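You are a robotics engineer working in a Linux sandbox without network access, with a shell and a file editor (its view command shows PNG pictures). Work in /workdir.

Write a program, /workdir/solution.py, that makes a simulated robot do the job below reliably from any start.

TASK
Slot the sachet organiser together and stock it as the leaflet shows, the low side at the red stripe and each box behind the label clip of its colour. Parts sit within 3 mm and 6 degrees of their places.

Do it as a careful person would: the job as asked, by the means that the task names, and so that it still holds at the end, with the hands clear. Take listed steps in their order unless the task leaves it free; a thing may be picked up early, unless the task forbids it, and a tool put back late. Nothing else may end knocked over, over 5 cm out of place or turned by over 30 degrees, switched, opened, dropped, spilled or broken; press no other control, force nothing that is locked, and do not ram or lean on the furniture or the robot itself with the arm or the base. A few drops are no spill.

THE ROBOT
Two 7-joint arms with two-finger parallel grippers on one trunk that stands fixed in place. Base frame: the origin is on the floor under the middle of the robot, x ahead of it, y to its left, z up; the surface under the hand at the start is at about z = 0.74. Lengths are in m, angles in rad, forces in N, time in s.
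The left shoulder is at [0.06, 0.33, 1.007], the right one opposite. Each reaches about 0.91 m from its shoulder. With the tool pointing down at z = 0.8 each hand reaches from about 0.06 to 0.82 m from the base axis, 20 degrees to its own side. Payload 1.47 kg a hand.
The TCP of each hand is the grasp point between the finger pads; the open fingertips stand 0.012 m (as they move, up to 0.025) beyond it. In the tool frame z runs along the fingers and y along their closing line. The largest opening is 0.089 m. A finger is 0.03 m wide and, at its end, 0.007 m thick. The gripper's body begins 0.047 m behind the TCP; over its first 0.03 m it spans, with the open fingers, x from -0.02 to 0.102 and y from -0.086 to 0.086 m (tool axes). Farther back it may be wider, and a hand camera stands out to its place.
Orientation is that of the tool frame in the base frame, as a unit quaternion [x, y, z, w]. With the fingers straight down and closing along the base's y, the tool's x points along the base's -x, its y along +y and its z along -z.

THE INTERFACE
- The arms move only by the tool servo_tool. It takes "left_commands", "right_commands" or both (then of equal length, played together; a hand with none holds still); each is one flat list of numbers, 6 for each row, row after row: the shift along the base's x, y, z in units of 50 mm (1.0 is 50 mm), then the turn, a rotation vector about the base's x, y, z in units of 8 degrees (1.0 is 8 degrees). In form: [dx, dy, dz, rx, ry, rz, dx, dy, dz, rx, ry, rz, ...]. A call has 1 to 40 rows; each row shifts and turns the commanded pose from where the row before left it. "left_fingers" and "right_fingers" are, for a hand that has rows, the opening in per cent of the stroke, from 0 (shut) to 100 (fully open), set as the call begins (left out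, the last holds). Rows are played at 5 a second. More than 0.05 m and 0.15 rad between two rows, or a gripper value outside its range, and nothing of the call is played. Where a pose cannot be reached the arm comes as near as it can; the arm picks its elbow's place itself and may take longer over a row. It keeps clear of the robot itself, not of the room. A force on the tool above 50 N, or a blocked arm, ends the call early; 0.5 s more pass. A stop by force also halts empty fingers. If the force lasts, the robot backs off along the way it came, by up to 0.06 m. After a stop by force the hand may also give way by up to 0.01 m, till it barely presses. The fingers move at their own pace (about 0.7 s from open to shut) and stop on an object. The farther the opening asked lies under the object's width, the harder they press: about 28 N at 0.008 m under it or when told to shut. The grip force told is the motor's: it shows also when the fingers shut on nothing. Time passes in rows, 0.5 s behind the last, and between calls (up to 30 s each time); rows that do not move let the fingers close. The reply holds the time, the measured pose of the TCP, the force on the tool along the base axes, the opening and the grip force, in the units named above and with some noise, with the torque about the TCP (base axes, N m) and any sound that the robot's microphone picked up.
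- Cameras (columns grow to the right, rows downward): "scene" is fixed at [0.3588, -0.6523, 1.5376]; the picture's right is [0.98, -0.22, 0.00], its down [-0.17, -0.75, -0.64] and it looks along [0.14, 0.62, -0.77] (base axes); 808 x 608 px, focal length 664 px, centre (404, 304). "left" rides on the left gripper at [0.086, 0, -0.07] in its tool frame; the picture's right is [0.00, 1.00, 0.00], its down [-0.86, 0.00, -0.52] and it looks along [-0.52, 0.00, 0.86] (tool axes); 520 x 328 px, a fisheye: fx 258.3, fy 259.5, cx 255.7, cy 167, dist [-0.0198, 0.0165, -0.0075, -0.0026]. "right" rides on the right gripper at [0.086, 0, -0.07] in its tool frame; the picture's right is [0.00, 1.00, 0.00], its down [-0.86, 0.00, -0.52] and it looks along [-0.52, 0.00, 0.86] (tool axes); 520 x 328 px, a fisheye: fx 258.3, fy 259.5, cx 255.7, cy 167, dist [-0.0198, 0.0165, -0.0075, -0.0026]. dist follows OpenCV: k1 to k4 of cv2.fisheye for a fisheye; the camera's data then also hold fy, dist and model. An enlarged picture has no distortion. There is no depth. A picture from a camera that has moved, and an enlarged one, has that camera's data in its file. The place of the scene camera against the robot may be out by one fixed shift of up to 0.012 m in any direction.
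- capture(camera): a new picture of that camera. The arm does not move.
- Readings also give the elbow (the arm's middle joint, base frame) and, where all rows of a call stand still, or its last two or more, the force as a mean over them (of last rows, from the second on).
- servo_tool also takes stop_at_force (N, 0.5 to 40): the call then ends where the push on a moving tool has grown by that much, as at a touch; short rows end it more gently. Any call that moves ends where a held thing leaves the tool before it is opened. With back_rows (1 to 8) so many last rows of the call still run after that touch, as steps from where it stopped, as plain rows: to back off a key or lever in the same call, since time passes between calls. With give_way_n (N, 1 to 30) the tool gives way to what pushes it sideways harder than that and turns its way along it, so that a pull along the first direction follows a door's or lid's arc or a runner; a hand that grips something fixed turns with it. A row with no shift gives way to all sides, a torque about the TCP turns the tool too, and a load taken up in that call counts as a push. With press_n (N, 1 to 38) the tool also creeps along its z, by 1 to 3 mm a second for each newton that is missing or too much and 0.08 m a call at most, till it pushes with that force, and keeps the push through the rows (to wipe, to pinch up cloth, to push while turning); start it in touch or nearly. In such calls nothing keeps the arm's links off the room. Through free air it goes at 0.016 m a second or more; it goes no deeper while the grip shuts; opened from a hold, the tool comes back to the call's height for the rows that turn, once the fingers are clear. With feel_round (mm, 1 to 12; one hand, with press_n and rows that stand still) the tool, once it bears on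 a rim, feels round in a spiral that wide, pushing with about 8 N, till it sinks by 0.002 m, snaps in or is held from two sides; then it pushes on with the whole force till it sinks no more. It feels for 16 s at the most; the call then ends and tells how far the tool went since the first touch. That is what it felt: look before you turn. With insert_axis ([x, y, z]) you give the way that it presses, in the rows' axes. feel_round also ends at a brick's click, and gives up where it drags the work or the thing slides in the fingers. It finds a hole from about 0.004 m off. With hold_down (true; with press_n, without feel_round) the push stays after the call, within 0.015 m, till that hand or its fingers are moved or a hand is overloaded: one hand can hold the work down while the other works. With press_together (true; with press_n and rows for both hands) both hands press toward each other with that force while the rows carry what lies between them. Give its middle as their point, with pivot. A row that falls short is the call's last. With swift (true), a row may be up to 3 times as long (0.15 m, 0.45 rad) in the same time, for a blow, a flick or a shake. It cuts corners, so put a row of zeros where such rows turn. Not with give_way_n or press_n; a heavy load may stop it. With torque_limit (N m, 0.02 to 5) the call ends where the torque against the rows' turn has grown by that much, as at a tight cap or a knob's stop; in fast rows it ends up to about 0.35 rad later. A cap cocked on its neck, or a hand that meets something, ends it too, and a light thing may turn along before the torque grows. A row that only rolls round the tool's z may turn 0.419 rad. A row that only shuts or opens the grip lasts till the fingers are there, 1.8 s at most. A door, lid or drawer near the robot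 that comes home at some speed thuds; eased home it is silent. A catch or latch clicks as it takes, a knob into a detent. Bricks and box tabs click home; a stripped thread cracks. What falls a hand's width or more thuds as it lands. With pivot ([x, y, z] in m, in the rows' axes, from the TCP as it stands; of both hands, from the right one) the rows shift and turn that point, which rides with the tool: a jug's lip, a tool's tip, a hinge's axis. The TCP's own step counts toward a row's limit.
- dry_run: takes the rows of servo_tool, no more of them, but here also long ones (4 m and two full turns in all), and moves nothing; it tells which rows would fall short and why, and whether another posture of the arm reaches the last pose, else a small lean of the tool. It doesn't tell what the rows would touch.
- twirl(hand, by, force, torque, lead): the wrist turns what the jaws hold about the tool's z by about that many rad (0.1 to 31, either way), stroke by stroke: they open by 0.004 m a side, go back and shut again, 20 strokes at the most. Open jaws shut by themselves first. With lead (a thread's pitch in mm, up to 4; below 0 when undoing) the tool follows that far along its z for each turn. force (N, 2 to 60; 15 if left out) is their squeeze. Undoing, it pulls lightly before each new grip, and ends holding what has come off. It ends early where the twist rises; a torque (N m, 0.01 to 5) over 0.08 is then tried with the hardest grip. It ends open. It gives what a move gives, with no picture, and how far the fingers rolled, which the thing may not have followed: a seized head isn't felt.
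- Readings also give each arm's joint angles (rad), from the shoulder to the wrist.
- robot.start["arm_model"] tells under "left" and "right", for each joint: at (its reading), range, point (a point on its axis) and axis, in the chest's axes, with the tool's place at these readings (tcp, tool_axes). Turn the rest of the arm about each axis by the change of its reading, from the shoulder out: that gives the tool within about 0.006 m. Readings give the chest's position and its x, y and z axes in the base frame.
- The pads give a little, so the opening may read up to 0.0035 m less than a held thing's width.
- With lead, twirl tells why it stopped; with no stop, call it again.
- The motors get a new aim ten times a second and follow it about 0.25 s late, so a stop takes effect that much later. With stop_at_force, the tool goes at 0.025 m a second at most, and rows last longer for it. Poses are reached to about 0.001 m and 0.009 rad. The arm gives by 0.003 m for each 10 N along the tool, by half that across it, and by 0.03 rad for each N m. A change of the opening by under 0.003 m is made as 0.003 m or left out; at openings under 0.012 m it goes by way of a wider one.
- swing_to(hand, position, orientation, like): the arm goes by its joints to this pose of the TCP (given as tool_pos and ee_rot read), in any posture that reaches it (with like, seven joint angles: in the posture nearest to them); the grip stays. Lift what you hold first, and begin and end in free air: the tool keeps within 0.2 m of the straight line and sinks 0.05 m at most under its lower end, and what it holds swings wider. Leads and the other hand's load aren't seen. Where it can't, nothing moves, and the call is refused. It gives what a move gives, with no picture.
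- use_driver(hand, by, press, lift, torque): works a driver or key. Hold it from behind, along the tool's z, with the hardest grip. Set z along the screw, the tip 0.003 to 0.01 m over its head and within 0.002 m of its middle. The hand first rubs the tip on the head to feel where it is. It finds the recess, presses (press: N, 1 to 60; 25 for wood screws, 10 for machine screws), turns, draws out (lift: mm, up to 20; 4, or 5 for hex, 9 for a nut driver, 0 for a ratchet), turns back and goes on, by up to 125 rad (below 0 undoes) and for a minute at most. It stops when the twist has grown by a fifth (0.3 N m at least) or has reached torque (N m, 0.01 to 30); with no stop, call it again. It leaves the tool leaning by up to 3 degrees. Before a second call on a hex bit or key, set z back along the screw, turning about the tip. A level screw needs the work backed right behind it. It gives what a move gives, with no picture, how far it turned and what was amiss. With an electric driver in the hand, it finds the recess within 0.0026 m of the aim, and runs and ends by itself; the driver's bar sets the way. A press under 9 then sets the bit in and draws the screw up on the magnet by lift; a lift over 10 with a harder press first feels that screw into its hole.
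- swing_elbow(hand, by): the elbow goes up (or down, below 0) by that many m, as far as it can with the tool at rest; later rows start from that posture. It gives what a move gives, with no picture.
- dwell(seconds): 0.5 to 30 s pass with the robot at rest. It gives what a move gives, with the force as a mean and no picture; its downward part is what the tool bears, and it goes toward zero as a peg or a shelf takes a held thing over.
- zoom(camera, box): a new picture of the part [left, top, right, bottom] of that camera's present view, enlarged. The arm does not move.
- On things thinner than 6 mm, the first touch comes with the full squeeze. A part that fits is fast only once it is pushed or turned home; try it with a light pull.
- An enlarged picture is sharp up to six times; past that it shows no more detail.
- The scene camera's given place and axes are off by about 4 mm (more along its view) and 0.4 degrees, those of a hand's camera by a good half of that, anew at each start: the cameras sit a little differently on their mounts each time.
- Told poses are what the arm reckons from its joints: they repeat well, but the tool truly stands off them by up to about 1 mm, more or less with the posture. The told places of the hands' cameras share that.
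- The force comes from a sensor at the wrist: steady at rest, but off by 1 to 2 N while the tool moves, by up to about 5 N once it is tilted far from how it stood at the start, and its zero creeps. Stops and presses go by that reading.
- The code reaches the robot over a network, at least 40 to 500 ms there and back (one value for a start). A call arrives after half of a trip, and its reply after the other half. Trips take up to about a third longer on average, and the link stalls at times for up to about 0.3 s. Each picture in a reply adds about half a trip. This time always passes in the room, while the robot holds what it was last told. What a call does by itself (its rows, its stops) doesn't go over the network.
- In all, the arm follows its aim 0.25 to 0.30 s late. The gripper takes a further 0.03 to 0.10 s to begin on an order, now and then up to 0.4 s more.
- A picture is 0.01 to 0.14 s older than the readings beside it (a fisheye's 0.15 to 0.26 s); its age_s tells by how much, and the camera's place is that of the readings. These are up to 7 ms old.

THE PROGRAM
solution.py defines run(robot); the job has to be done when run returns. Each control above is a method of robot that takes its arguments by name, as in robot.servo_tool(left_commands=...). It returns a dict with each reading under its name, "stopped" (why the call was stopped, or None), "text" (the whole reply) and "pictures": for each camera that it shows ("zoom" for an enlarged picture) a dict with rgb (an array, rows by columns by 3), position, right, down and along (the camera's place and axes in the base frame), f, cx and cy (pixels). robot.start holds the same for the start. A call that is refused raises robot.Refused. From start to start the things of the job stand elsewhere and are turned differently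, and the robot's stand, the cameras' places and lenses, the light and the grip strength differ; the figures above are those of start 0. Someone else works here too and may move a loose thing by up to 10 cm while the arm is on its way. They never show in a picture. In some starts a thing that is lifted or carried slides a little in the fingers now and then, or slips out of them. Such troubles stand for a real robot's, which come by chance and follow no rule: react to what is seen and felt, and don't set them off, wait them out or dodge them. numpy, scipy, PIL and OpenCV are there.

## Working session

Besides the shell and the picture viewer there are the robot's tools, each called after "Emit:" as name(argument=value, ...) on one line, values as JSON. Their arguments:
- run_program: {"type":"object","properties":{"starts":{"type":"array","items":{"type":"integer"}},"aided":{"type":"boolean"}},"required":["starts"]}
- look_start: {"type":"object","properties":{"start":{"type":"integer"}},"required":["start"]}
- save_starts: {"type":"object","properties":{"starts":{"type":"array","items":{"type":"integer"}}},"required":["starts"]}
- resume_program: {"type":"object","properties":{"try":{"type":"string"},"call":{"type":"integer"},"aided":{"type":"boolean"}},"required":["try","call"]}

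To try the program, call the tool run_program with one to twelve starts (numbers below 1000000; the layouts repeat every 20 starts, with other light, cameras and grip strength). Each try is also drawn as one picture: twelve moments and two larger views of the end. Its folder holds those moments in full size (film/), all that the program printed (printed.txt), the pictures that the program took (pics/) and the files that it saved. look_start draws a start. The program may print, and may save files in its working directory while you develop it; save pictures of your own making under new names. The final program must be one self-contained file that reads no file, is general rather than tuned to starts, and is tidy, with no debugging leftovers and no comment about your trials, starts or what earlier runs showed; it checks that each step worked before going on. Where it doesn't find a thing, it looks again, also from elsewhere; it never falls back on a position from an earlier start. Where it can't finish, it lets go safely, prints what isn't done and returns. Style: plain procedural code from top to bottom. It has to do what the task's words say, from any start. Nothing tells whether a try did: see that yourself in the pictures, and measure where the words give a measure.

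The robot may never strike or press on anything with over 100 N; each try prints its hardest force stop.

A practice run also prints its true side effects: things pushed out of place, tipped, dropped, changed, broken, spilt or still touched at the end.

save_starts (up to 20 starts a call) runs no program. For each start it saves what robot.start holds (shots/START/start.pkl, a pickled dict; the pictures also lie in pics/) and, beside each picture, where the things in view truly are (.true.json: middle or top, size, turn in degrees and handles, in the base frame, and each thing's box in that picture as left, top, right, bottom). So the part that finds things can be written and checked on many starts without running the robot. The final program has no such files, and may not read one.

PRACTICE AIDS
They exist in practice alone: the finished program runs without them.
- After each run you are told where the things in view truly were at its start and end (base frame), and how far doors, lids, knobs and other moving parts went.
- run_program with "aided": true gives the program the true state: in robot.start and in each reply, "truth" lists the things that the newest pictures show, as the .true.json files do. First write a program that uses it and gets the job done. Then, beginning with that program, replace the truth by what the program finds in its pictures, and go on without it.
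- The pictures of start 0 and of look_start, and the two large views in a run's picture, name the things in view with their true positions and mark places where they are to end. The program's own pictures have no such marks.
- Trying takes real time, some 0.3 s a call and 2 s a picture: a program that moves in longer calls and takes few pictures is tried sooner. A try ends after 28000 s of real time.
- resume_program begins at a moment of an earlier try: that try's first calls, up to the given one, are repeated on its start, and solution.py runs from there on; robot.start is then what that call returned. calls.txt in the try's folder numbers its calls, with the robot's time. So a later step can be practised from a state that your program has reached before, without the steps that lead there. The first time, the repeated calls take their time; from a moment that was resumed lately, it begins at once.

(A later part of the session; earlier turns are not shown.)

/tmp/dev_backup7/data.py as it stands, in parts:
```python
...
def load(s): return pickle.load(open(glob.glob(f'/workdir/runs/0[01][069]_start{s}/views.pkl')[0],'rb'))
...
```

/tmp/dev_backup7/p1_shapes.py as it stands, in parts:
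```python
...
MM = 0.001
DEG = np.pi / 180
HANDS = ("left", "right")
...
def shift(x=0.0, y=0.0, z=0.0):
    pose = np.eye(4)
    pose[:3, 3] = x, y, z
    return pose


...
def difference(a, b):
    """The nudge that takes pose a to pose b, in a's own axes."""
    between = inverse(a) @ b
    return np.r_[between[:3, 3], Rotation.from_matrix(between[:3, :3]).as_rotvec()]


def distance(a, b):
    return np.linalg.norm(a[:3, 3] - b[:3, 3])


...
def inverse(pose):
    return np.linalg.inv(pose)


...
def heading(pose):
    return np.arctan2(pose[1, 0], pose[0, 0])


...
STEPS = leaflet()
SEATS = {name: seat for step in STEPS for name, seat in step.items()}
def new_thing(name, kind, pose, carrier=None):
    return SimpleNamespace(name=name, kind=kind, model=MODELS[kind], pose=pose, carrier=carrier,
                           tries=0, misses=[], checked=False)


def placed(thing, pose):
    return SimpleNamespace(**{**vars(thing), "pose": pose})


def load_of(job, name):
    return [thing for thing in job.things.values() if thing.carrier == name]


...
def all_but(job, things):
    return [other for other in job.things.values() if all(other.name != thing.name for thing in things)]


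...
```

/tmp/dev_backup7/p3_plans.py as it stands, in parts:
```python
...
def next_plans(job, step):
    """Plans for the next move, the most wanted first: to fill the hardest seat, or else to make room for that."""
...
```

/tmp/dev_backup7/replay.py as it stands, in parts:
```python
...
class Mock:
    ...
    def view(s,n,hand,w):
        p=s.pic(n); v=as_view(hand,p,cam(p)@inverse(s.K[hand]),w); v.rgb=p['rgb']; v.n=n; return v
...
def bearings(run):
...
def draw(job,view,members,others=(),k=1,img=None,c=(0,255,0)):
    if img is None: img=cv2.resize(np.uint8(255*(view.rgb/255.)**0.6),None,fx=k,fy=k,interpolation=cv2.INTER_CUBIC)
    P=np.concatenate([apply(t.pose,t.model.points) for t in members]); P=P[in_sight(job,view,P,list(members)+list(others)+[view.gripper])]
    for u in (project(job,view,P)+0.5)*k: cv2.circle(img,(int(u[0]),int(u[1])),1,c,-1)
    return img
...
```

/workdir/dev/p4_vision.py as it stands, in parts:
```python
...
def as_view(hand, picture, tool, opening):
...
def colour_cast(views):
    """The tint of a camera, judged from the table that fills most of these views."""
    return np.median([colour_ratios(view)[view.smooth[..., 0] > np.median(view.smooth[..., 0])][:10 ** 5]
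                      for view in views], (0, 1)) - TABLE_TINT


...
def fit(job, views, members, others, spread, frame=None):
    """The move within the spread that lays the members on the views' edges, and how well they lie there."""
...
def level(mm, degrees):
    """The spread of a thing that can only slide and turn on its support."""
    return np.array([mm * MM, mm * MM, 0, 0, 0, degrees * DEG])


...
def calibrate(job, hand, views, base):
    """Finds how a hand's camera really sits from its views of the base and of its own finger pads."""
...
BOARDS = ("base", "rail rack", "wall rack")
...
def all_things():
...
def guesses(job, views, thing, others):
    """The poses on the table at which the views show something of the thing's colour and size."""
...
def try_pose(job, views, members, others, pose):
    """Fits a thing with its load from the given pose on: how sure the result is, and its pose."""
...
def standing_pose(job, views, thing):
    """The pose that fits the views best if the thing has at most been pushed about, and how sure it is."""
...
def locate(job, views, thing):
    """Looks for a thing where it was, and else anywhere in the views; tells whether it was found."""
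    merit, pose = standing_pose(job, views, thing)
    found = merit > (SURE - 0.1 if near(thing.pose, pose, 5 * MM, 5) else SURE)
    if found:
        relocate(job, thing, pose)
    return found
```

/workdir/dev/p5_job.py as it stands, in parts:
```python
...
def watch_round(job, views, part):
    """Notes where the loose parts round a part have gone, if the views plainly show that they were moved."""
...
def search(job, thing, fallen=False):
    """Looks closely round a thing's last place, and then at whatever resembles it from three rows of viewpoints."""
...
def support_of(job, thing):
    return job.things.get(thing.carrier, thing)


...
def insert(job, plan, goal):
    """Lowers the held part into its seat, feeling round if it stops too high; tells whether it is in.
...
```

```bash
cd /workdir; export OMP_NUM_THREADS=1; cat > /tmp/r350.py <<'EOF'
import sys; sys.path.insert(0,'/workdir/dev')
exec(open('/workdir/dev/replay.py').read().split("if __name__")[0])
job=bearings('040_start350'); robot=Mock('040_start350'); T=job.things
for n,t in T.items(): print(n,t.pose[:3,3].round(3),end='; ')
B=T['base'].pose
for i in range(4): T[f'wall {i+1}'].pose=B@SEATS[f'slot {i+1}']; T[f'wall {i+1}'].carrier='base'
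for st in STEPS[1:5]:
    for n in st: T[n].pose=B@SEATS[n]; T[n].carrier='base'
for n in (269,273,277,281,285):
    v=robot.view(n,'left',0.089); part=T['header'] if n%8==5 else T['pink box']
    print('\n',n,locate(job,[v],support_of(job,part)))
    for other in load_of(job,None):
        if other.kind not in BOARDS and other is not part and distance(other.pose,part.pose)<0.24:
            merit,pose=standing_pose(job,[v],other); print('  ',other.name,round(merit,2),other.pose[:3,3].round(3),pose[:3,3].round(3))
    watch_round(job,[v],part)
    plan=next(p for p in next_plans(job,STEPS[5]) if p.cost<np.inf); print('  next',plan.part.name,plan.way,plan.cost)
EOF
python3 /tmp/r350.py
```

```text
Traceback (most recent call last):
  File "<string>", line 43, in bearings
FileNotFoundError: [Errno 2] No such file or directory: '/tmp/bear_040_start350.pkl'

During handling of the above exception, another exception occurred:

Traceback (most recent call last):
  File "/tmp/r350.py", line 3, in <module>
    job=bearings('040_start350'); robot=Mock('040_start350'); T=job.things
  File "<string>", line 45, in bearings
  File "<string>", line 1488, in get_bearings
  File "<string>", line 1407, in circle
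  File "<string>", line 528, in go_to
  File "<string>", line 523, in park
  File "<string>", line 482, in swing
  File "<string>", line 29, in swing_to
  File "<string>", line 20, in reply
AssertionError: (31, 'swing_to')
```

```bash
cd /workdir; export OMP_NUM_THREADS=1; sed -n '1,48p' runs/040_start350/calls.txt | awk '{printf "%s:%s:%s ",$1,$2,$4}'; cat > /tmp/r350.py <<'EOF'
import sys; sys.path.insert(0,'/workdir/dev')
exec(open('/workdir/dev/replay.py').read().split("if __name__")[0])
robot=Mock('040_start350')
job=SimpleNamespace(robot=robot,reply=robot.start,things=all_things(),hand='left',aims={},casts={},mounts={h:np.eye(4) for h in HANDS})
Z=sorted(robot.F); print(Z[:16]); T=job.things
views=[robot.view(n,h,0.089) for n,h in zip(Z[:8],['left']*4+['right']*4)]
for hand in HANDS: job.casts[hand] = colour_cast([view for view in views if view.hand == hand])
locate(job,views,T['base'])
for hand,zs in (('right',Z[8:11]),('left',Z[11:14])):
    close=[robot.view(n,hand,0.089) for n in zs]; locate(job,close[1:2],T['base']); print(calibrate(job,hand,close,T['base']))
for t in [t for t in all_but(job,[T['base']]) if not t.carrier]: print(t.name,locate(job,views,t),t.pose[:3,3].round(3),end='; ')
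B=T['base'].pose
for i in range(4): T[f'wall {i+1}'].pose=B@SEATS[f'slot {i+1}']; T[f'wall {i+1}'].carrier='base'
for st in STEPS[1:5]:
    for n in st: T[n].pose=B@SEATS[n]; T[n].carrier='base'
pickle.dump((job.mounts,job.casts,{k:(t.kind,t.pose,t.carrier) for k,t in job.things.items()}),open('/tmp/bear_040_start350.pkl','wb'))
for n in (269,273,277,281,285):
    v=robot.view(n,'left',0.089); part=T['header'] if n%8==5 else T['pink box']
    print('\n',n,locate(job,[v],support_of(job,part)))
    for other in load_of(job,None):
        if other.kind not in BOARDS and other is not part and distance(other.pose,part.pose)<0.24:
            merit,pose=standing_pose(job,[v],other); print('  ',other.name,round(merit,2),other.pose[:3,3].round(3),pose[:3,3].round(3))
    watch_round(job,[v],part)
    plan=next(p for p in next_plans(job,STEPS[5]) if p.cost<np.inf); print('  next',plan.part.name,plan.way,plan.cost)
EOF
python3 /tmp/r350.py
```

```text
1:3.8:swing_to 2:7.2:swing_to 3:7.4:zoom 4:8.9:swing_to 5:9.2:zoom 6:11.6:swing_to 7:11.9:zoom 8:13.3:swing_to 9:13.5:zoom 10:16.4:swing_to 11:18.1:swing_to 12:18.3:zoom 13:19.8:swing_to 14:20.1:zoom 15:22.6:swing_to 16:22.8:zoom 17:24.3:swing_to 18:24.5:zoom 19:29.8:swing_to 20:30.9:servo_tool 21:31.2:zoom 22:32.6:servo_tool 23:35.7:swing_to 24:37.1:servo_tool 25:37.3:zoom 26:38.7:servo_tool 27:41.8:swing_to 28:42.8:servo_tool 29:43.1:zoom 30:47.1:servo_tool 31:54.1:servo_tool 32:58.0:swing_to 33:59.9:servo_tool 34:60.1:zoom 35:62.3:servo_tool 36:65.3:swing_to 37:67.1:servo_tool 38:67.3:zoom 39:69.4:servo_tool 40:72.7:swing_to 41:74.4:servo_tool 42:74.6:zoom 43:106.7:servo_tool 44:109.4:swing_to 45:110.5:servo_tool 46:110.8:zoom 47:114.7:servo_tool 48:119.5:servo_tool [3, 5, 7, 9, 12, 14, 16, 18, 21, 25, 29, 34, 38, 42, 46, 51]
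0.5219036504776029
0.5805190856123821
rail rack True [0.656 0.391 0.74 ]; wall rack True [ 0.643 -0.205  0.74 ]; blue box True [0.49  0.458 0.74 ]; green box True [0.462 0.296 0.74 ]; yellow box True [ 0.481 -0.196  0.74 ]; pink box True [0.497 0.384 0.74 ]; red box True [ 0.498 -0.337  0.74 ]; brown box True [ 0.632 -0.389  0.74 ]; blue clip True [0.523 0.236 0.74 ]; green clip True [0.509 0.094 0.74 ]; yellow clip True [ 0.482 -0.095  0.74 ]; pink clip True [0.411 0.199 0.74 ]; red clip True [ 0.419 -0.08   0.74 ]; brown clip True [ 0.49  -0.042  0.74 ]; 
 269 True
   blue box 0.0 [0.49  0.458 0.74 ] [0.49  0.458 0.74 ]
   green box 0.0 [0.462 0.296 0.74 ] [0.462 0.296 0.74 ]
   pink box 0.0 [0.497 0.384 0.74 ] [0.497 0.384 0.74 ]
  next header directly 2.6173337030914916

 273 True
   blue box 0.48 [0.49  0.458 0.74 ] [0.487 0.459 0.74 ]
   green box 0.56 [0.462 0.296 0.74 ] [0.461 0.295 0.74 ]
  next header directly 2.6173337030914916

 277 True
   blue box 0.0 [0.49  0.458 0.74 ] [0.49  0.458 0.74 ]
   green box 0.0 [0.462 0.296 0.74 ] [0.462 0.296 0.74 ]
   pink box 0.0 [0.497 0.383 0.74 ] [0.497 0.383 0.74 ]
  next header directly 2.6173337030914916

 281 True
   blue box 0.5 [0.49  0.458 0.74 ] [0.488 0.459 0.74 ]
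   green box 0.58 [0.462 0.296 0.74 ] [0.461 0.295 0.74 ]
  next header directly 2.6173337030914916

 285 True
   blue box 0.0 [0.49  0.458 0.74 ] [0.49  0.458 0.74 ]
   green box 0.0 [0.462 0.296 0.74 ] [0.462 0.296 0.74 ]
   pink box 0.0 [0.498 0.383 0.74 ] [0.498 0.383 0.74 ]
  next header directly 2.6173337030914916
```

```bash
cd /workdir; export OMP_NUM_THREADS=1; cat > /tmp/r351.py <<'EOF'
import sys; sys.path.insert(0,'/workdir/dev')
exec(open('/workdir/dev/replay.py').read().split("if __name__")[0])
job=bearings('040_start350'); robot=Mock('040_start350'); T=job.things; R=T['rail rack']; P0=R.pose.copy()
ims=[]
for n in (269,273,277,285):
    v=robot.view(n,'left',0.089); members=[R,*load_of(job,R.name)]; others=all_but(job,members)
    m,p=try_pose(job,[v],members,others,R.pose); print(n,'own %.2f'%m,p[:3,3].round(3),round(heading(p)/DEG))
    G=sorted([try_pose(job,[v],members,others,g) for g in guesses(job,[v],R,others)],key=lambda f:-f[0])
    for m2,p2 in G[:4]: print('    %.2f'%m2,p2[:3,3].round(3),round(heading(p2)/DEG))
    img=draw(job,v,[placed(t,p@inverse(R.pose)@t.pose) for t in members]); draw(job,v,[placed(t,G[0][1]@inverse(R.pose)@t.pose) for t in members],img=img,c=(255,0,0)); ims.append(img)
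cv2.imwrite('pics/t.png',np.hstack(ims)[...,::-1])
EOF
python3 /tmp/r351.py
```

```text
269 own 0.35 [0.652 0.39  0.74 ] -91
    0.45 [0.612 0.391 0.74 ] 89
    0.35 [0.652 0.39  0.74 ] -91
    0.26 [0.652 0.39  0.74 ] 89
    0.16 [0.692 0.389 0.74 ] -91
273 own 0.54 [0.652 0.391 0.74 ] -91
    0.54 [0.652 0.391 0.74 ] -91
    0.48 [0.692 0.391 0.74 ] -91
    0.37 [0.652 0.391 0.74 ] 89
    0.37 [0.612 0.392 0.74 ] 89
277 own 0.33 [0.652 0.389 0.74 ] -91
    0.43 [0.612 0.39  0.74 ] 89
    0.33 [0.652 0.389 0.74 ] -91
    0.25 [0.652 0.389 0.74 ] 89
    0.16 [0.612 0.39  0.74 ] -91
285 own 0.33 [0.652 0.39  0.74 ] -91
    0.42 [0.612 0.39  0.74 ] 89
    0.33 [0.652 0.39  0.74 ] -91
    0.25 [0.652 0.39  0.74 ] 89
    0.16 [0.612 0.39  0.74 ] -91
```

View /workdir/pics/t.png

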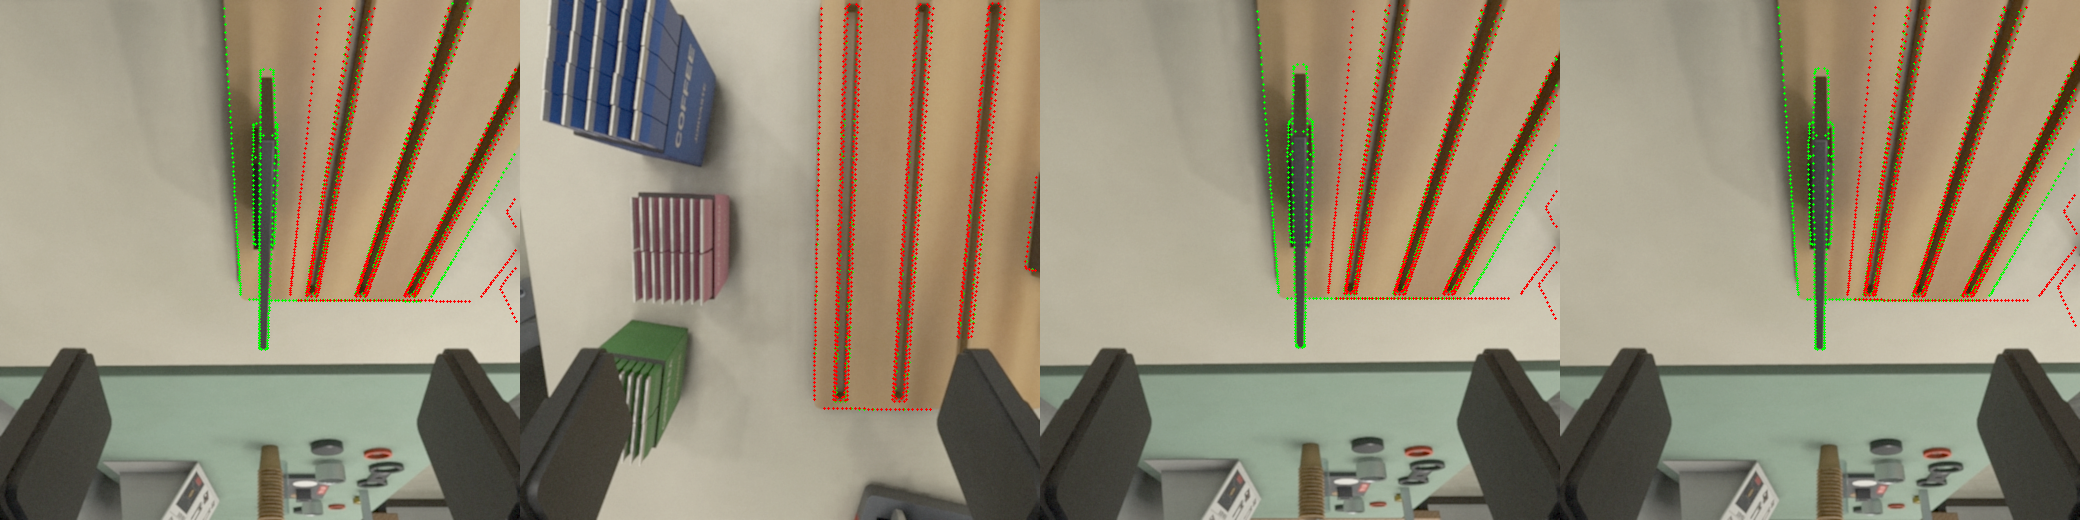

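```bash
cd /workdir; export OMP_NUM_THREADS=1; cat > /tmp/r352.py <<'EOF'
import sys; sys.path.insert(0,'/workdir/dev')
exec(open('/workdir/dev/replay.py').read().split("if __name__")[0])
job=bearings('040_start350'); robot=Mock('040_start350'); T=job.things; H=T['header']
ims=[]
for zs in ((299,301,303),(344,346,348),(422,424,426),(536,538,540)):
    H.pose=T['base'].pose@SEATS['header']; H.carrier='base'
    views=[robot.view(n,'left',0.089) for n in zs]; print(locate(job,views,T['base']))
    ch,sup=fit(job, views, [H], all_but(job, [H]), level(6, 6) + (0, 0, 10 * MM, 0, 0, 0))
    print(zs,round(sup,2),(difference(H.pose,ch@H.pose)/([MM]*3+[DEG]*3)).round(1))
    if zs[0]<400: ims.append(np.hstack([draw(job,v,[H],all_but(job,[H]),k=1.3) for v in views]))
cv2.imwrite('pics/t.png',np.vstack(ims)[...,::-1])
EOF
python3 /tmp/r352.py; python3 - <<'EOF'
import cv2,numpy as np
ims=[cv2.resize(cv2.imread(f'/workdir/shots/{s}/pics/000_scene.png'),(404,304),interpolation=cv2.INTER_AREA) for s in range(20)]
cv2.imwrite('/workdir/pics/t1.png',np.vstack([np.hstack(ims[i:i+5]) for i in range(0,20,5)]))
EOF
```

```text
True
(299, 301, 303) 0.68 [ 0.1  2.3 -6.2  0.   0.   0.4]
True
(344, 346, 348) 0.58 [ 0.6  0.8  1.4  0.   0.  -0.2]
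True
(422, 424, 426) 0.64 [ 0.6 -0.2 -0.2  0.   0.   0.1]
False
(536, 538, 540) 0.62 [ 0.4 -0.6  0.2  0.   0.  -0. ]
```

View /workdir/pics/t.png

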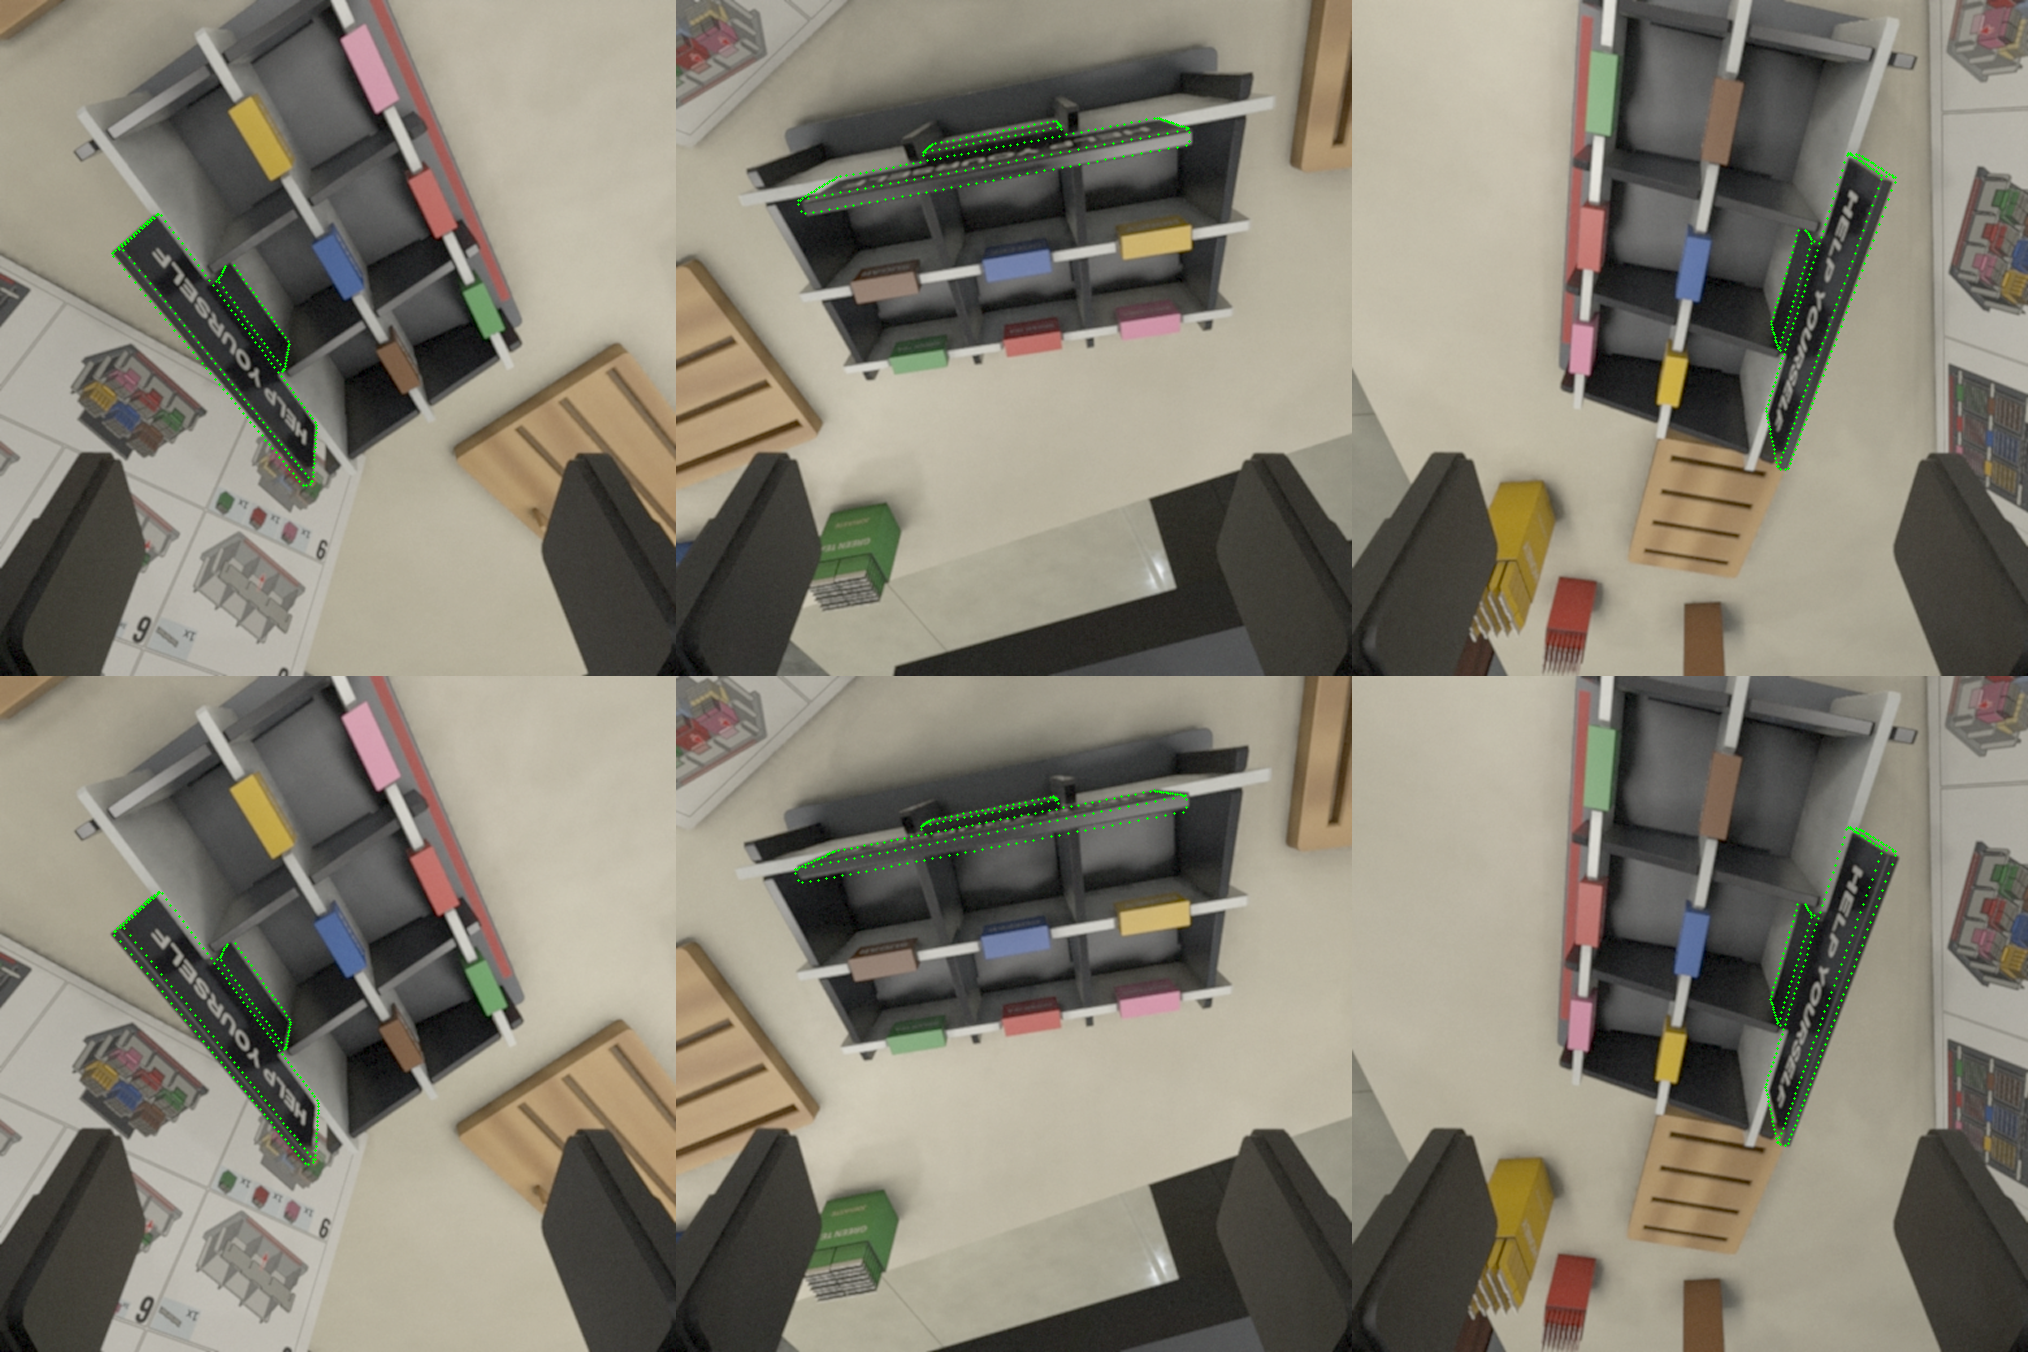

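View /workdir/pics/t1.png

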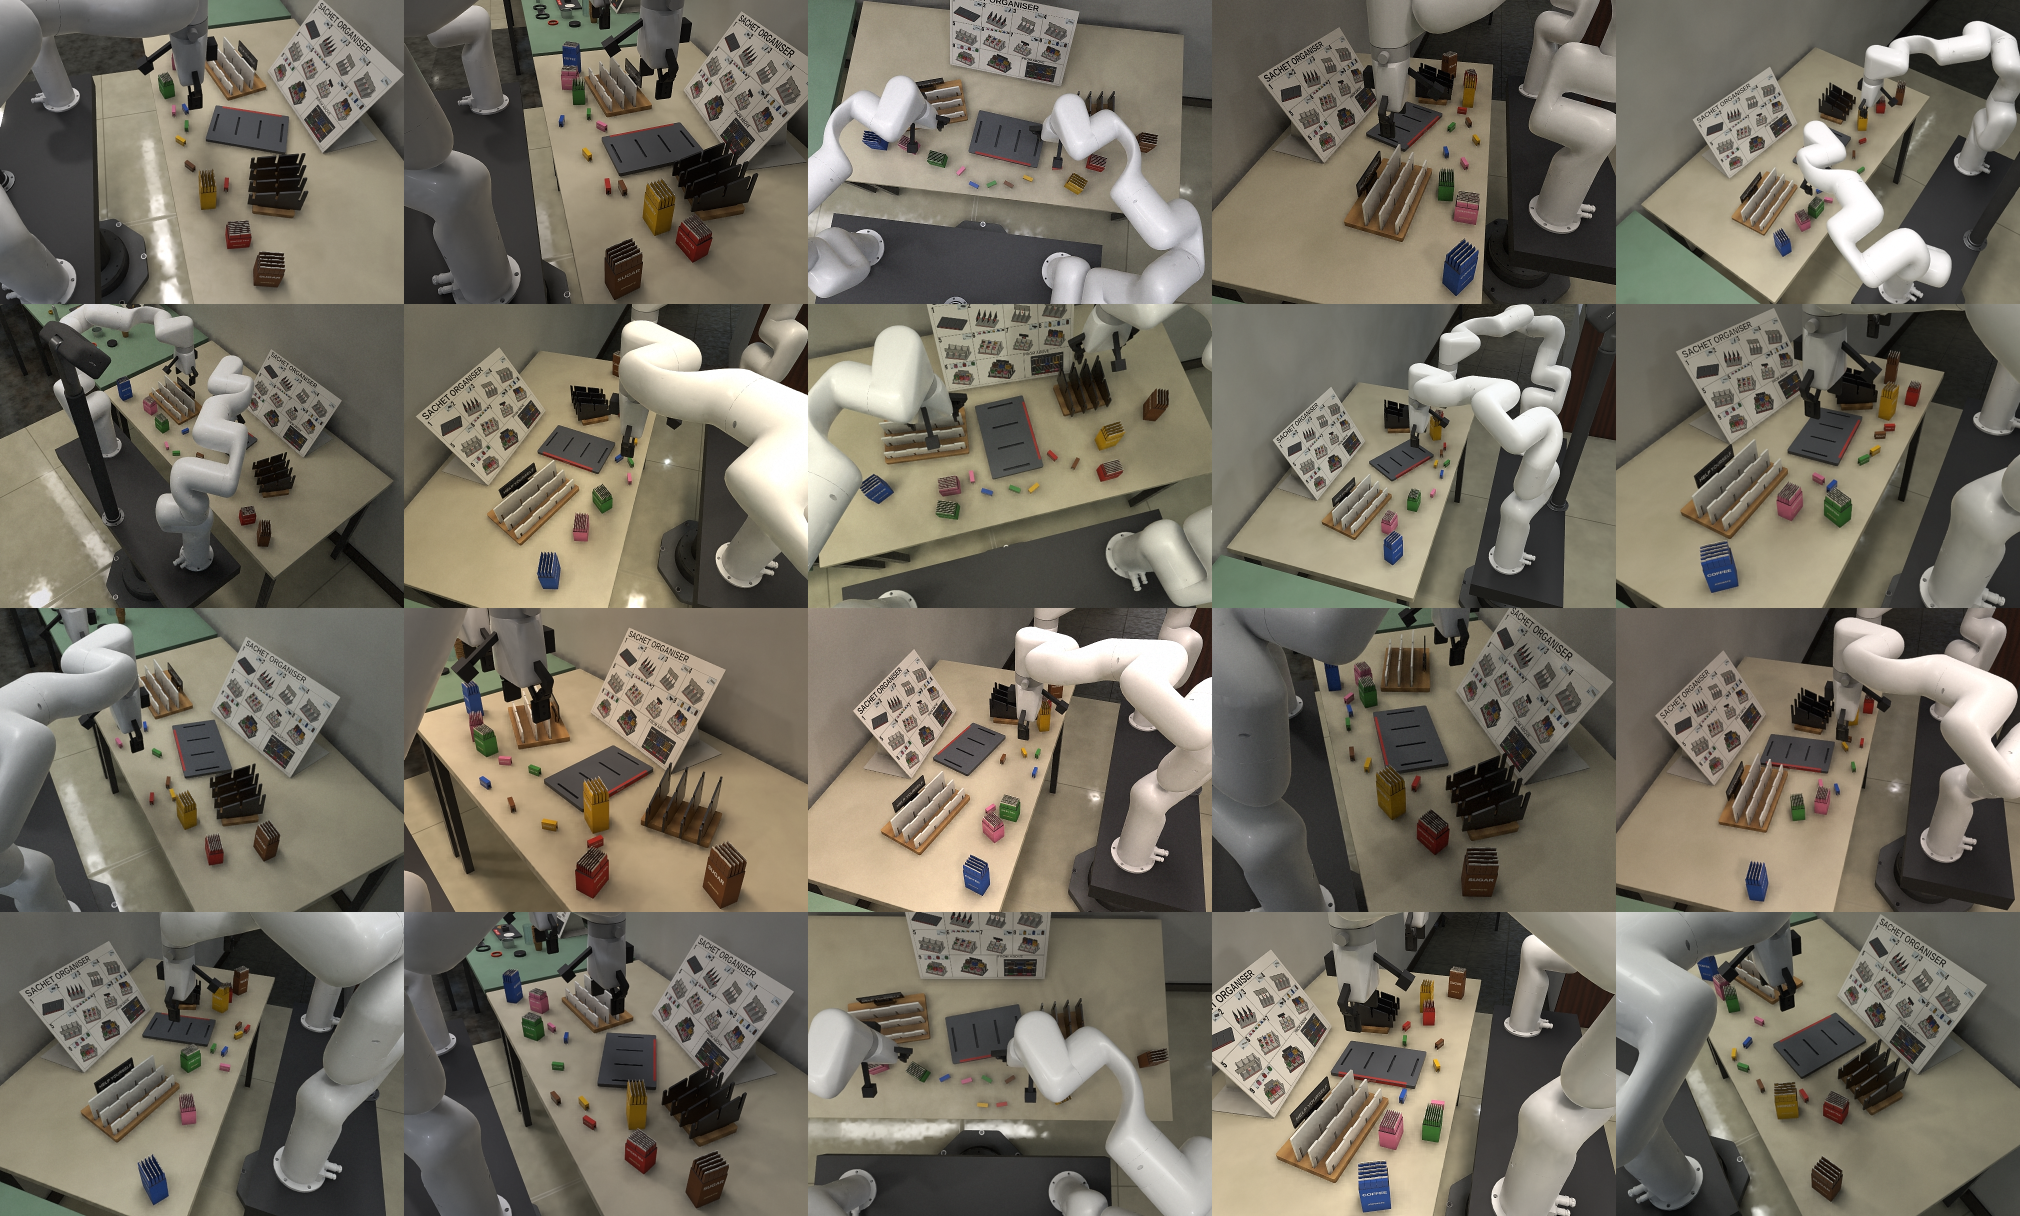

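```bash
cd /workdir; grep -h "measure = header" runs/0[23]*/log.txt | awk '{print $5,$6,$7,$8,$9,$10}' | column -c 200; cat shots/13/pics/000_scene.json
```

```text
{"position": [0.1728, -0.686, 1.4498], "right": [0.9592, -0.2827, 0.0], "down": [-0.1967, -0.6673, -0.7183], "along": [0.203, 0.689, -0.6957], "f": 780.3, "cx": 404.0, "cy": 304.0, "age_s": 0.09}bash: column: command not found
```

View /workdir/shots/13/pics/000_scene.png

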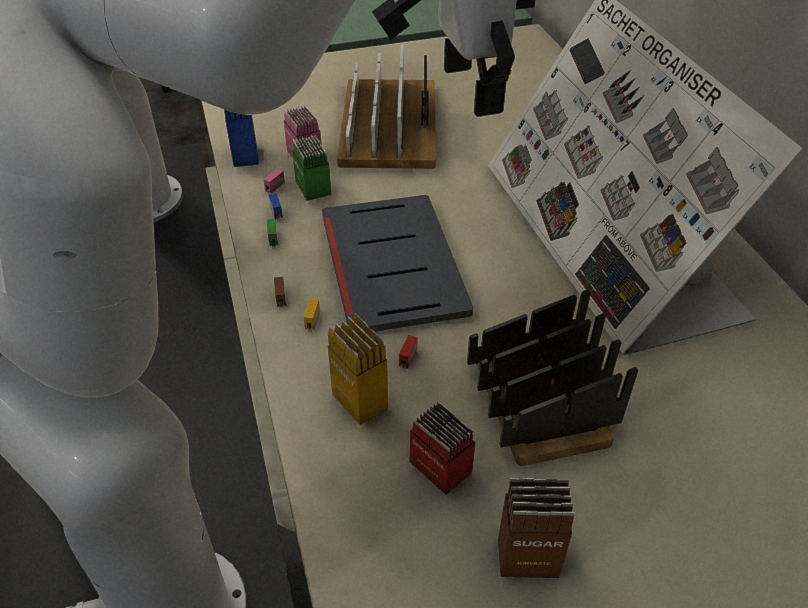

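```bash
cd /workdir; grep -h "measure = header" runs/0[23]*/log.txt | sed 's/.*header//' | cut -c1-45 | paste - - - ; python3 - <<'EOF'
import json,numpy as np
c=json.load(open('/workdir/shots/13/pics/000_scene.json')); E=np.array(c['position'])
ray=lambda u,v: np.array(c['along'])+np.array(c['right'])*(u-404)/c['f']+np.array(c['down'])*(v-304)/c['f']
def onz(u,v,z): r=ray(u,v); return E+r*(z-E[2])/r[2]
A,B=onz(488,167,.745),onz(625,352,.745); n=(A-B)/np.linalg.norm(A-B); r=ray(801,150); T=E+r*((B-E)@n)/(r@n)
print(A.round(3),B.round(3),T.round(3),np.linalg.norm(A-B),np.linalg.norm(T-B))
EOF
```

```text
 v74 True 0.67 (-0.7 0.1 -0.5|-0.2) true 	 v76 True 0.65 (-1.1 -0.9 -0.8|0.0) true 	 v82 True 0.65 (-0.2 0.3 -0.3|-0.1) true 
 v102 True 0.68 (0.5 -0.1 -0.8|-0.3) true 	 v81 True 0.65 (-1.1 0.2 -0.4|0.3) true 	 v83 True 0.64 (0.5 0.8 -1.2|-0.0) true 
 v112 True 0.60 (0.3 1.3 0.4|-0.3) true 	 v128 True 0.65 (0.4 -2.1 -2.0|-0.3) true 	
[0.594 0.274 0.745] [ 0.613 -0.145  0.745] [ 0.763 -0.138  1.002] 0.4193516745953294 0.29723937898722746
```

```bash
cd /workdir; export OMP_NUM_THREADS=1; cat dev/t_insp.py | head -30; cat > /tmp/hd.py <<'EOF'
import sys,re; sys.path.insert(0,'/workdir/dev')
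exec(open('/workdir/dev/replay.py').read().split("if __name__")[0])
cases=[]
for lg in sorted(glob.glob('runs/0[23]*/log.txt')):
    L=open(lg).read().split('\n')
    for a,b in zip(L,L[1:]):
        if 'inspect' in a and (m:=re.search(r'locate = base v(\d+) True',b)):
            n=int(m[1]); d=lg[:-7]
            try: V=[pickle.load(open(d+'v/%03d.pkl'%k,'rb')) for k in (n-2,n-1,n)]
            except FileNotFoundError: continue
            st=V[-1]['state']
            if 'header' not in st.get('filled',{}): continue
            job=SimpleNamespace(things={k:new_thing(k,*v) for k,v in st['things'].items()},mounts=st['mounts'],casts=st['casts'])
            cases.append((d+str(n),job,V))
print(len(cases))
def variants(job,views,H):
    out=[]
    for name,up,spread in (('old',0,level(6,6)+(0,0,10*MM,0,0,0)),('up',4*MM,level(6,6)+(0,0,6*MM,0,0,0)),('tilt',3*MM,level(4,2)+(0,0,5*MM,3*DEG,0,0))):
        t0=time.time(); t=placed(H,H.pose@shift(z=up)); ch,sup=fit(job,views,[t],all_but(job,[H]),spread); d=difference(H.pose,ch@t.pose)
        out.append('%s %.2f %.1f %s %.1fs'%(name,sup,np.linalg.norm(d[:3])/MM,(d/([MM]*3+[DEG]*3))[[0,1,2,3]].round(1),time.time()-t0))
    return ' | '.join(out)
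job=bearings('040_start350'); robot=Mock('040_start350'); T=job.things; H=T['header']
for zs in ((299,301,303),(344,346,348),(422,424,426)):
    H.pose=T['base'].pose@SEATS['header']; H.carrier='base'
    views=[robot.view(n,'left',0.089) for n in zs]; locate(job,views,T['base']); print(zs,variants(job,views,H))
for name,job,V in cases[:40]:
    views=[as_view(v['hand'],v,v['tool'],v['opening']) for v in V]; locate(job,views,job.things['base'])
    print(name[5:],variants(job,views,job.things['header']),flush=True)
EOF
python3 /tmp/hd.py
```

```text
exec(open('/workdir/dev/vis.py').read())
for run,last in (('017_start72',(89,101)),('017_start79',(87,101))):
  for n in last:
    job,v=rec(run,n); V=[rec(run,k)[1] for k in (n-2,n-1,n)]; locate(job,V,job.things['base'])
    for t in load_of(job,'base'):
        if 'box' in t.kind:
            out=[]; t0=time.time()
            for p in (t.pose,t.pose@shift(0.004,-0.005),t.pose@shift(z=0.01),t.pose@shift(z=-0.03)):
                ch,s=fit_seams(job,V,placed(t,p),all_but(job,[t])); d=difference(t.pose,ch@p); out.append('%.2f (%.1f %.1f|%.1f)'%(s,d[0]/MM,d[1]/MM,d[5]/DEG))
            T=v.truth; tr=''
            if t.name in T: d=difference(t.pose,T[t.name].pose); tr='true %.1f %.1f'%(d[0]/MM,d[1]/MM)
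            print(run[-2:],n,t.name,out[0],tr,'|',out[1],out[2][:4],out[3][:4],'%.1fs'%((time.time()-t0)/4))
27
(299, 301, 303) old 0.68 6.6 [ 0.1  2.3 -6.2  0. ] 0.1s | up 0.51 1.1 [ 0.8 -0.8 -0.1  0. ] 0.1s | tilt 0.62 1.7 [ 0.8  1.5 -0.3  1.5] 0.1s
(344, 346, 348) old 0.58 1.7 [0.6 0.8 1.4 0. ] 0.1s | up 0.47 1.7 [0.6 0.8 1.4 0. ] 0.1s | tilt 0.58 1.6 [ 0.6  0.7  1.3 -0.1] 0.1s
(422, 424, 426) old 0.64 0.6 [ 0.6 -0.2 -0.2  0. ] 0.1s | up 0.57 0.6 [ 0.6 -0.2 -0.2  0. ] 0.1s | tilt 0.65 0.8 [0.6 0.2 0.5 0.5] 0.1s
020_start122/74 old 0.67 0.8 [-0.7  0.1 -0.5  0. ] 0.1s | up 0.63 0.9 [-0.7  0.1 -0.5  0. ] 0.1s | tilt 0.67 1.2 [-0.7  0.9 -0.3  0.7] 0.1s
020_start122/86 old 0.72 0.9 [-0.5  0.1 -0.7  0. ] 0.2s | up 0.65 0.9 [-0.5  0.1 -0.7  0. ] 0.1s | tilt 0.74 1.3 [-0.5 -0.3 -1.2 -0.5] 0.1s
020_start122/98 old 0.70 1.2 [-0.5  0.4 -1.   0. ] 0.2s | up 0.64 1.2 [-0.5  0.3 -1.   0. ] 0.1s | tilt 0.72 1.5 [-0.5 -0.  -1.4 -0.4] 0.1s
020_start125/76 old 0.65 1.7 [-1.1 -0.9 -0.8  0. ] 0.1s | up 0.56 1.7 [-1.1 -0.9 -0.8  0. ] 0.1s | tilt 0.66 1.9 [-1.2 -1.2 -0.9 -0.3] 0.1s
020_start125/88 old 0.80 1.5 [-1.  -0.8 -0.7  0. ] 0.2s | up 0.58 1.5 [-1.  -0.8 -0.7  0. ] 0.1s | tilt 0.80 1.6 [-0.9 -1.  -0.8 -0.1] 0.1s
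021_start123/82 old 0.65 0.5 [-0.2  0.3 -0.3  0. ] 0.1s | up 0.57 0.7 [-0.3  0.4 -0.5  0. ] 0.1s | tilt 0.73 3.4 [-0.4  3.3 -0.9  2. ] 0.1s
021_start123/94 old 0.74 0.3 [-0.2 -0.   0.1  0. ] 0.1s | up 0.61 0.3 [-0.2  0.   0.1  0. ] 0.1s | tilt 0.79 0.8 [-0.2 -0.7 -0.4 -0.7] 0.1s
021_start123/98 old 0.77 1.2 [-0.2  0.4 -1.1  0. ] 0.2s | up 0.65 1.2 [-0.2  0.4 -1.1  0. ] 0.1s | tilt 0.79 1.5 [-0.2 -0.5 -1.4 -0.7] 0.1s
021_start123/117 old 0.76 1.0 [-0.1  0.6 -0.8  0. ] 0.2s | up 0.58 1.0 [-0.1  0.6 -0.8  0. ] 0.1s | tilt 0.78 1.1 [-0.1 -0.3 -1.  -0.7] 0.1s
021_start127/102 old 0.68 0.9 [ 0.5 -0.1 -0.8  0. ] 0.1s | up 0.54 0.9 [ 0.5 -0.1 -0.8  0. ] 0.1s | tilt 0.70 1.6 [ 0.5 -0.6 -1.4 -0.7] 0.1s
021_start127/114 old 0.81 1.0 [ 0.6 -0.3 -0.7  0. ] 0.1s | up 0.53 1.0 [ 0.6 -0.3 -0.7  0. ] 0.1s | tilt 0.81 1.0 [ 0.6 -0.3 -0.7 -0. ] 0.1s
021_start127/118 old 0.81 0.9 [ 0.5 -0.2 -0.7  0. ] 0.1s | up 0.53 0.9 [ 0.5 -0.2 -0.7  0. ] 0.1s | tilt 0.83 1.2 [ 0.6 -0.5 -0.9 -0.3] 0.1s
021_start127/131 old 0.81 1.3 [ 0.6 -0.3 -1.1  0. ] 0.1s | up 0.58 1.3 [ 0.6 -0.3 -1.1  0. ] 0.1s | tilt 0.81 1.6 [ 0.6 -0.6 -1.4 -0.4] 0.1s
021_start134/81 old 0.65 1.1 [-1.1  0.2 -0.4  0. ] 0.1s | up 0.41 1.1 [-1.1  0.2 -0.4  0. ] 0.1s | tilt 0.51 5.3 [-1.2 -0.2  5.2 -0.4] 0.1s
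021_start134/93 old 0.73 2.1 [-1.5  0.3 -1.4  0. ] 0.1s | up 0.39 2.1 [-1.6  0.3 -1.4  0. ] 0.1s | tilt 0.74 2.1 [-1.6  0.2 -1.4 -0.1] 0.1s
021_start134/97 old 0.72 1.7 [-1.7  0.1 -0.1  0. ] 0.1s | up 0.31 1.6 [-1.6  0.1 -0.1  0. ] 0.1s | tilt 0.73 1.6 [-1.6  0.2 -0.1  0. ] 0.1s
021_start134/109 old 0.72 1.6 [-1.6  0.2  0.1  0. ] 0.1s | up 0.33 1.6 [-1.6  0.2  0.1  0. ] 0.1s | tilt 0.74 1.6 [-1.6 -0.   0.  -0.2] 0.1s
024_start146/83 old 0.64 1.6 [ 0.5  0.8 -1.2  0. ] 0.1s | up 0.44 1.6 [ 0.5  0.8 -1.2  0. ] 0.1s | tilt 0.64 1.5 [ 0.6  1.  -1.   0.2] 0.1s
024_start146/95 old 0.79 1.0 [ 0.6  0.7 -0.3  0. ] 0.1s | up 0.48 1.0 [ 0.6  0.7 -0.3  0. ] 0.1s | tilt 0.79 0.9 [ 0.6  0.6 -0.4 -0.1] 0.1s
024_start146/99 old 0.77 1.6 [ 1.   0.8 -1.   0. ] 0.1s | up 0.44 1.6 [ 1.   0.8 -1.   0. ] 0.1s | tilt 0.77 1.6 [ 0.9  0.9 -1.   0. ] 0.1s
024_start146/111 old 0.78 1.2 [ 0.7  0.8 -0.6  0. ] 0.1s | up 0.47 1.2 [ 0.7  0.8 -0.5  0. ] 0.1s | tilt 0.78 1.2 [ 0.7  0.8 -0.6 -0. ] 0.1s
035_start170/112 old 0.60 1.3 [0.3 1.3 0.4 0. ] 0.1s | up 0.46 2.5 [0.4 1.2 2.1 0. ] 0.1s | tilt 0.58 1.1 [ 0.3  0.8  0.8 -0.4] 0.1s
035_start170/128 old 0.65 2.9 [ 0.4 -2.1 -2.   0. ] 0.2s | up 0.53 1.5 [ 0.2 -1.5  0.2  0. ] 0.1s | tilt 0.71 3.3 [ 0.2  0.7 -3.3  2.4] 0.1s
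035_start170/141 old 0.76 0.5 [-0.  -0.1 -0.5  0. ] 0.1s | up 0.63 0.6 [-0.  -0.2 -0.6  0. ] 0.1s | tilt 0.77 1.3 [-0.   0.1 -1.3  0.5] 0.1s
035_start170/145 old 0.72 0.7 [-0.   0.   0.7  0. ] 0.2s | up 0.55 0.7 [-0.   0.   0.7  0. ] 0.1s | tilt 0.73 0.5 [-0.   0.2  0.5  0.2] 0.1s
035_start170/158 old 0.72 0.3 [-0.2 -0.3 -0.   0. ] 0.2s | up 0.60 0.3 [-0.2 -0.3 -0.   0. ] 0.1s | tilt 0.72 0.6 [-0.2 -0.5  0.2 -0.2] 0.1s
035_start170/191 old 0.74 0.9 [-0.1 -0.4 -0.8  0. ] 0.1s | up 0.65 0.9 [-0.1 -0.4 -0.8  0. ] 0.1s | tilt 0.77 2.0 [-0.   0.1 -2.   0.8] 0.1s
```

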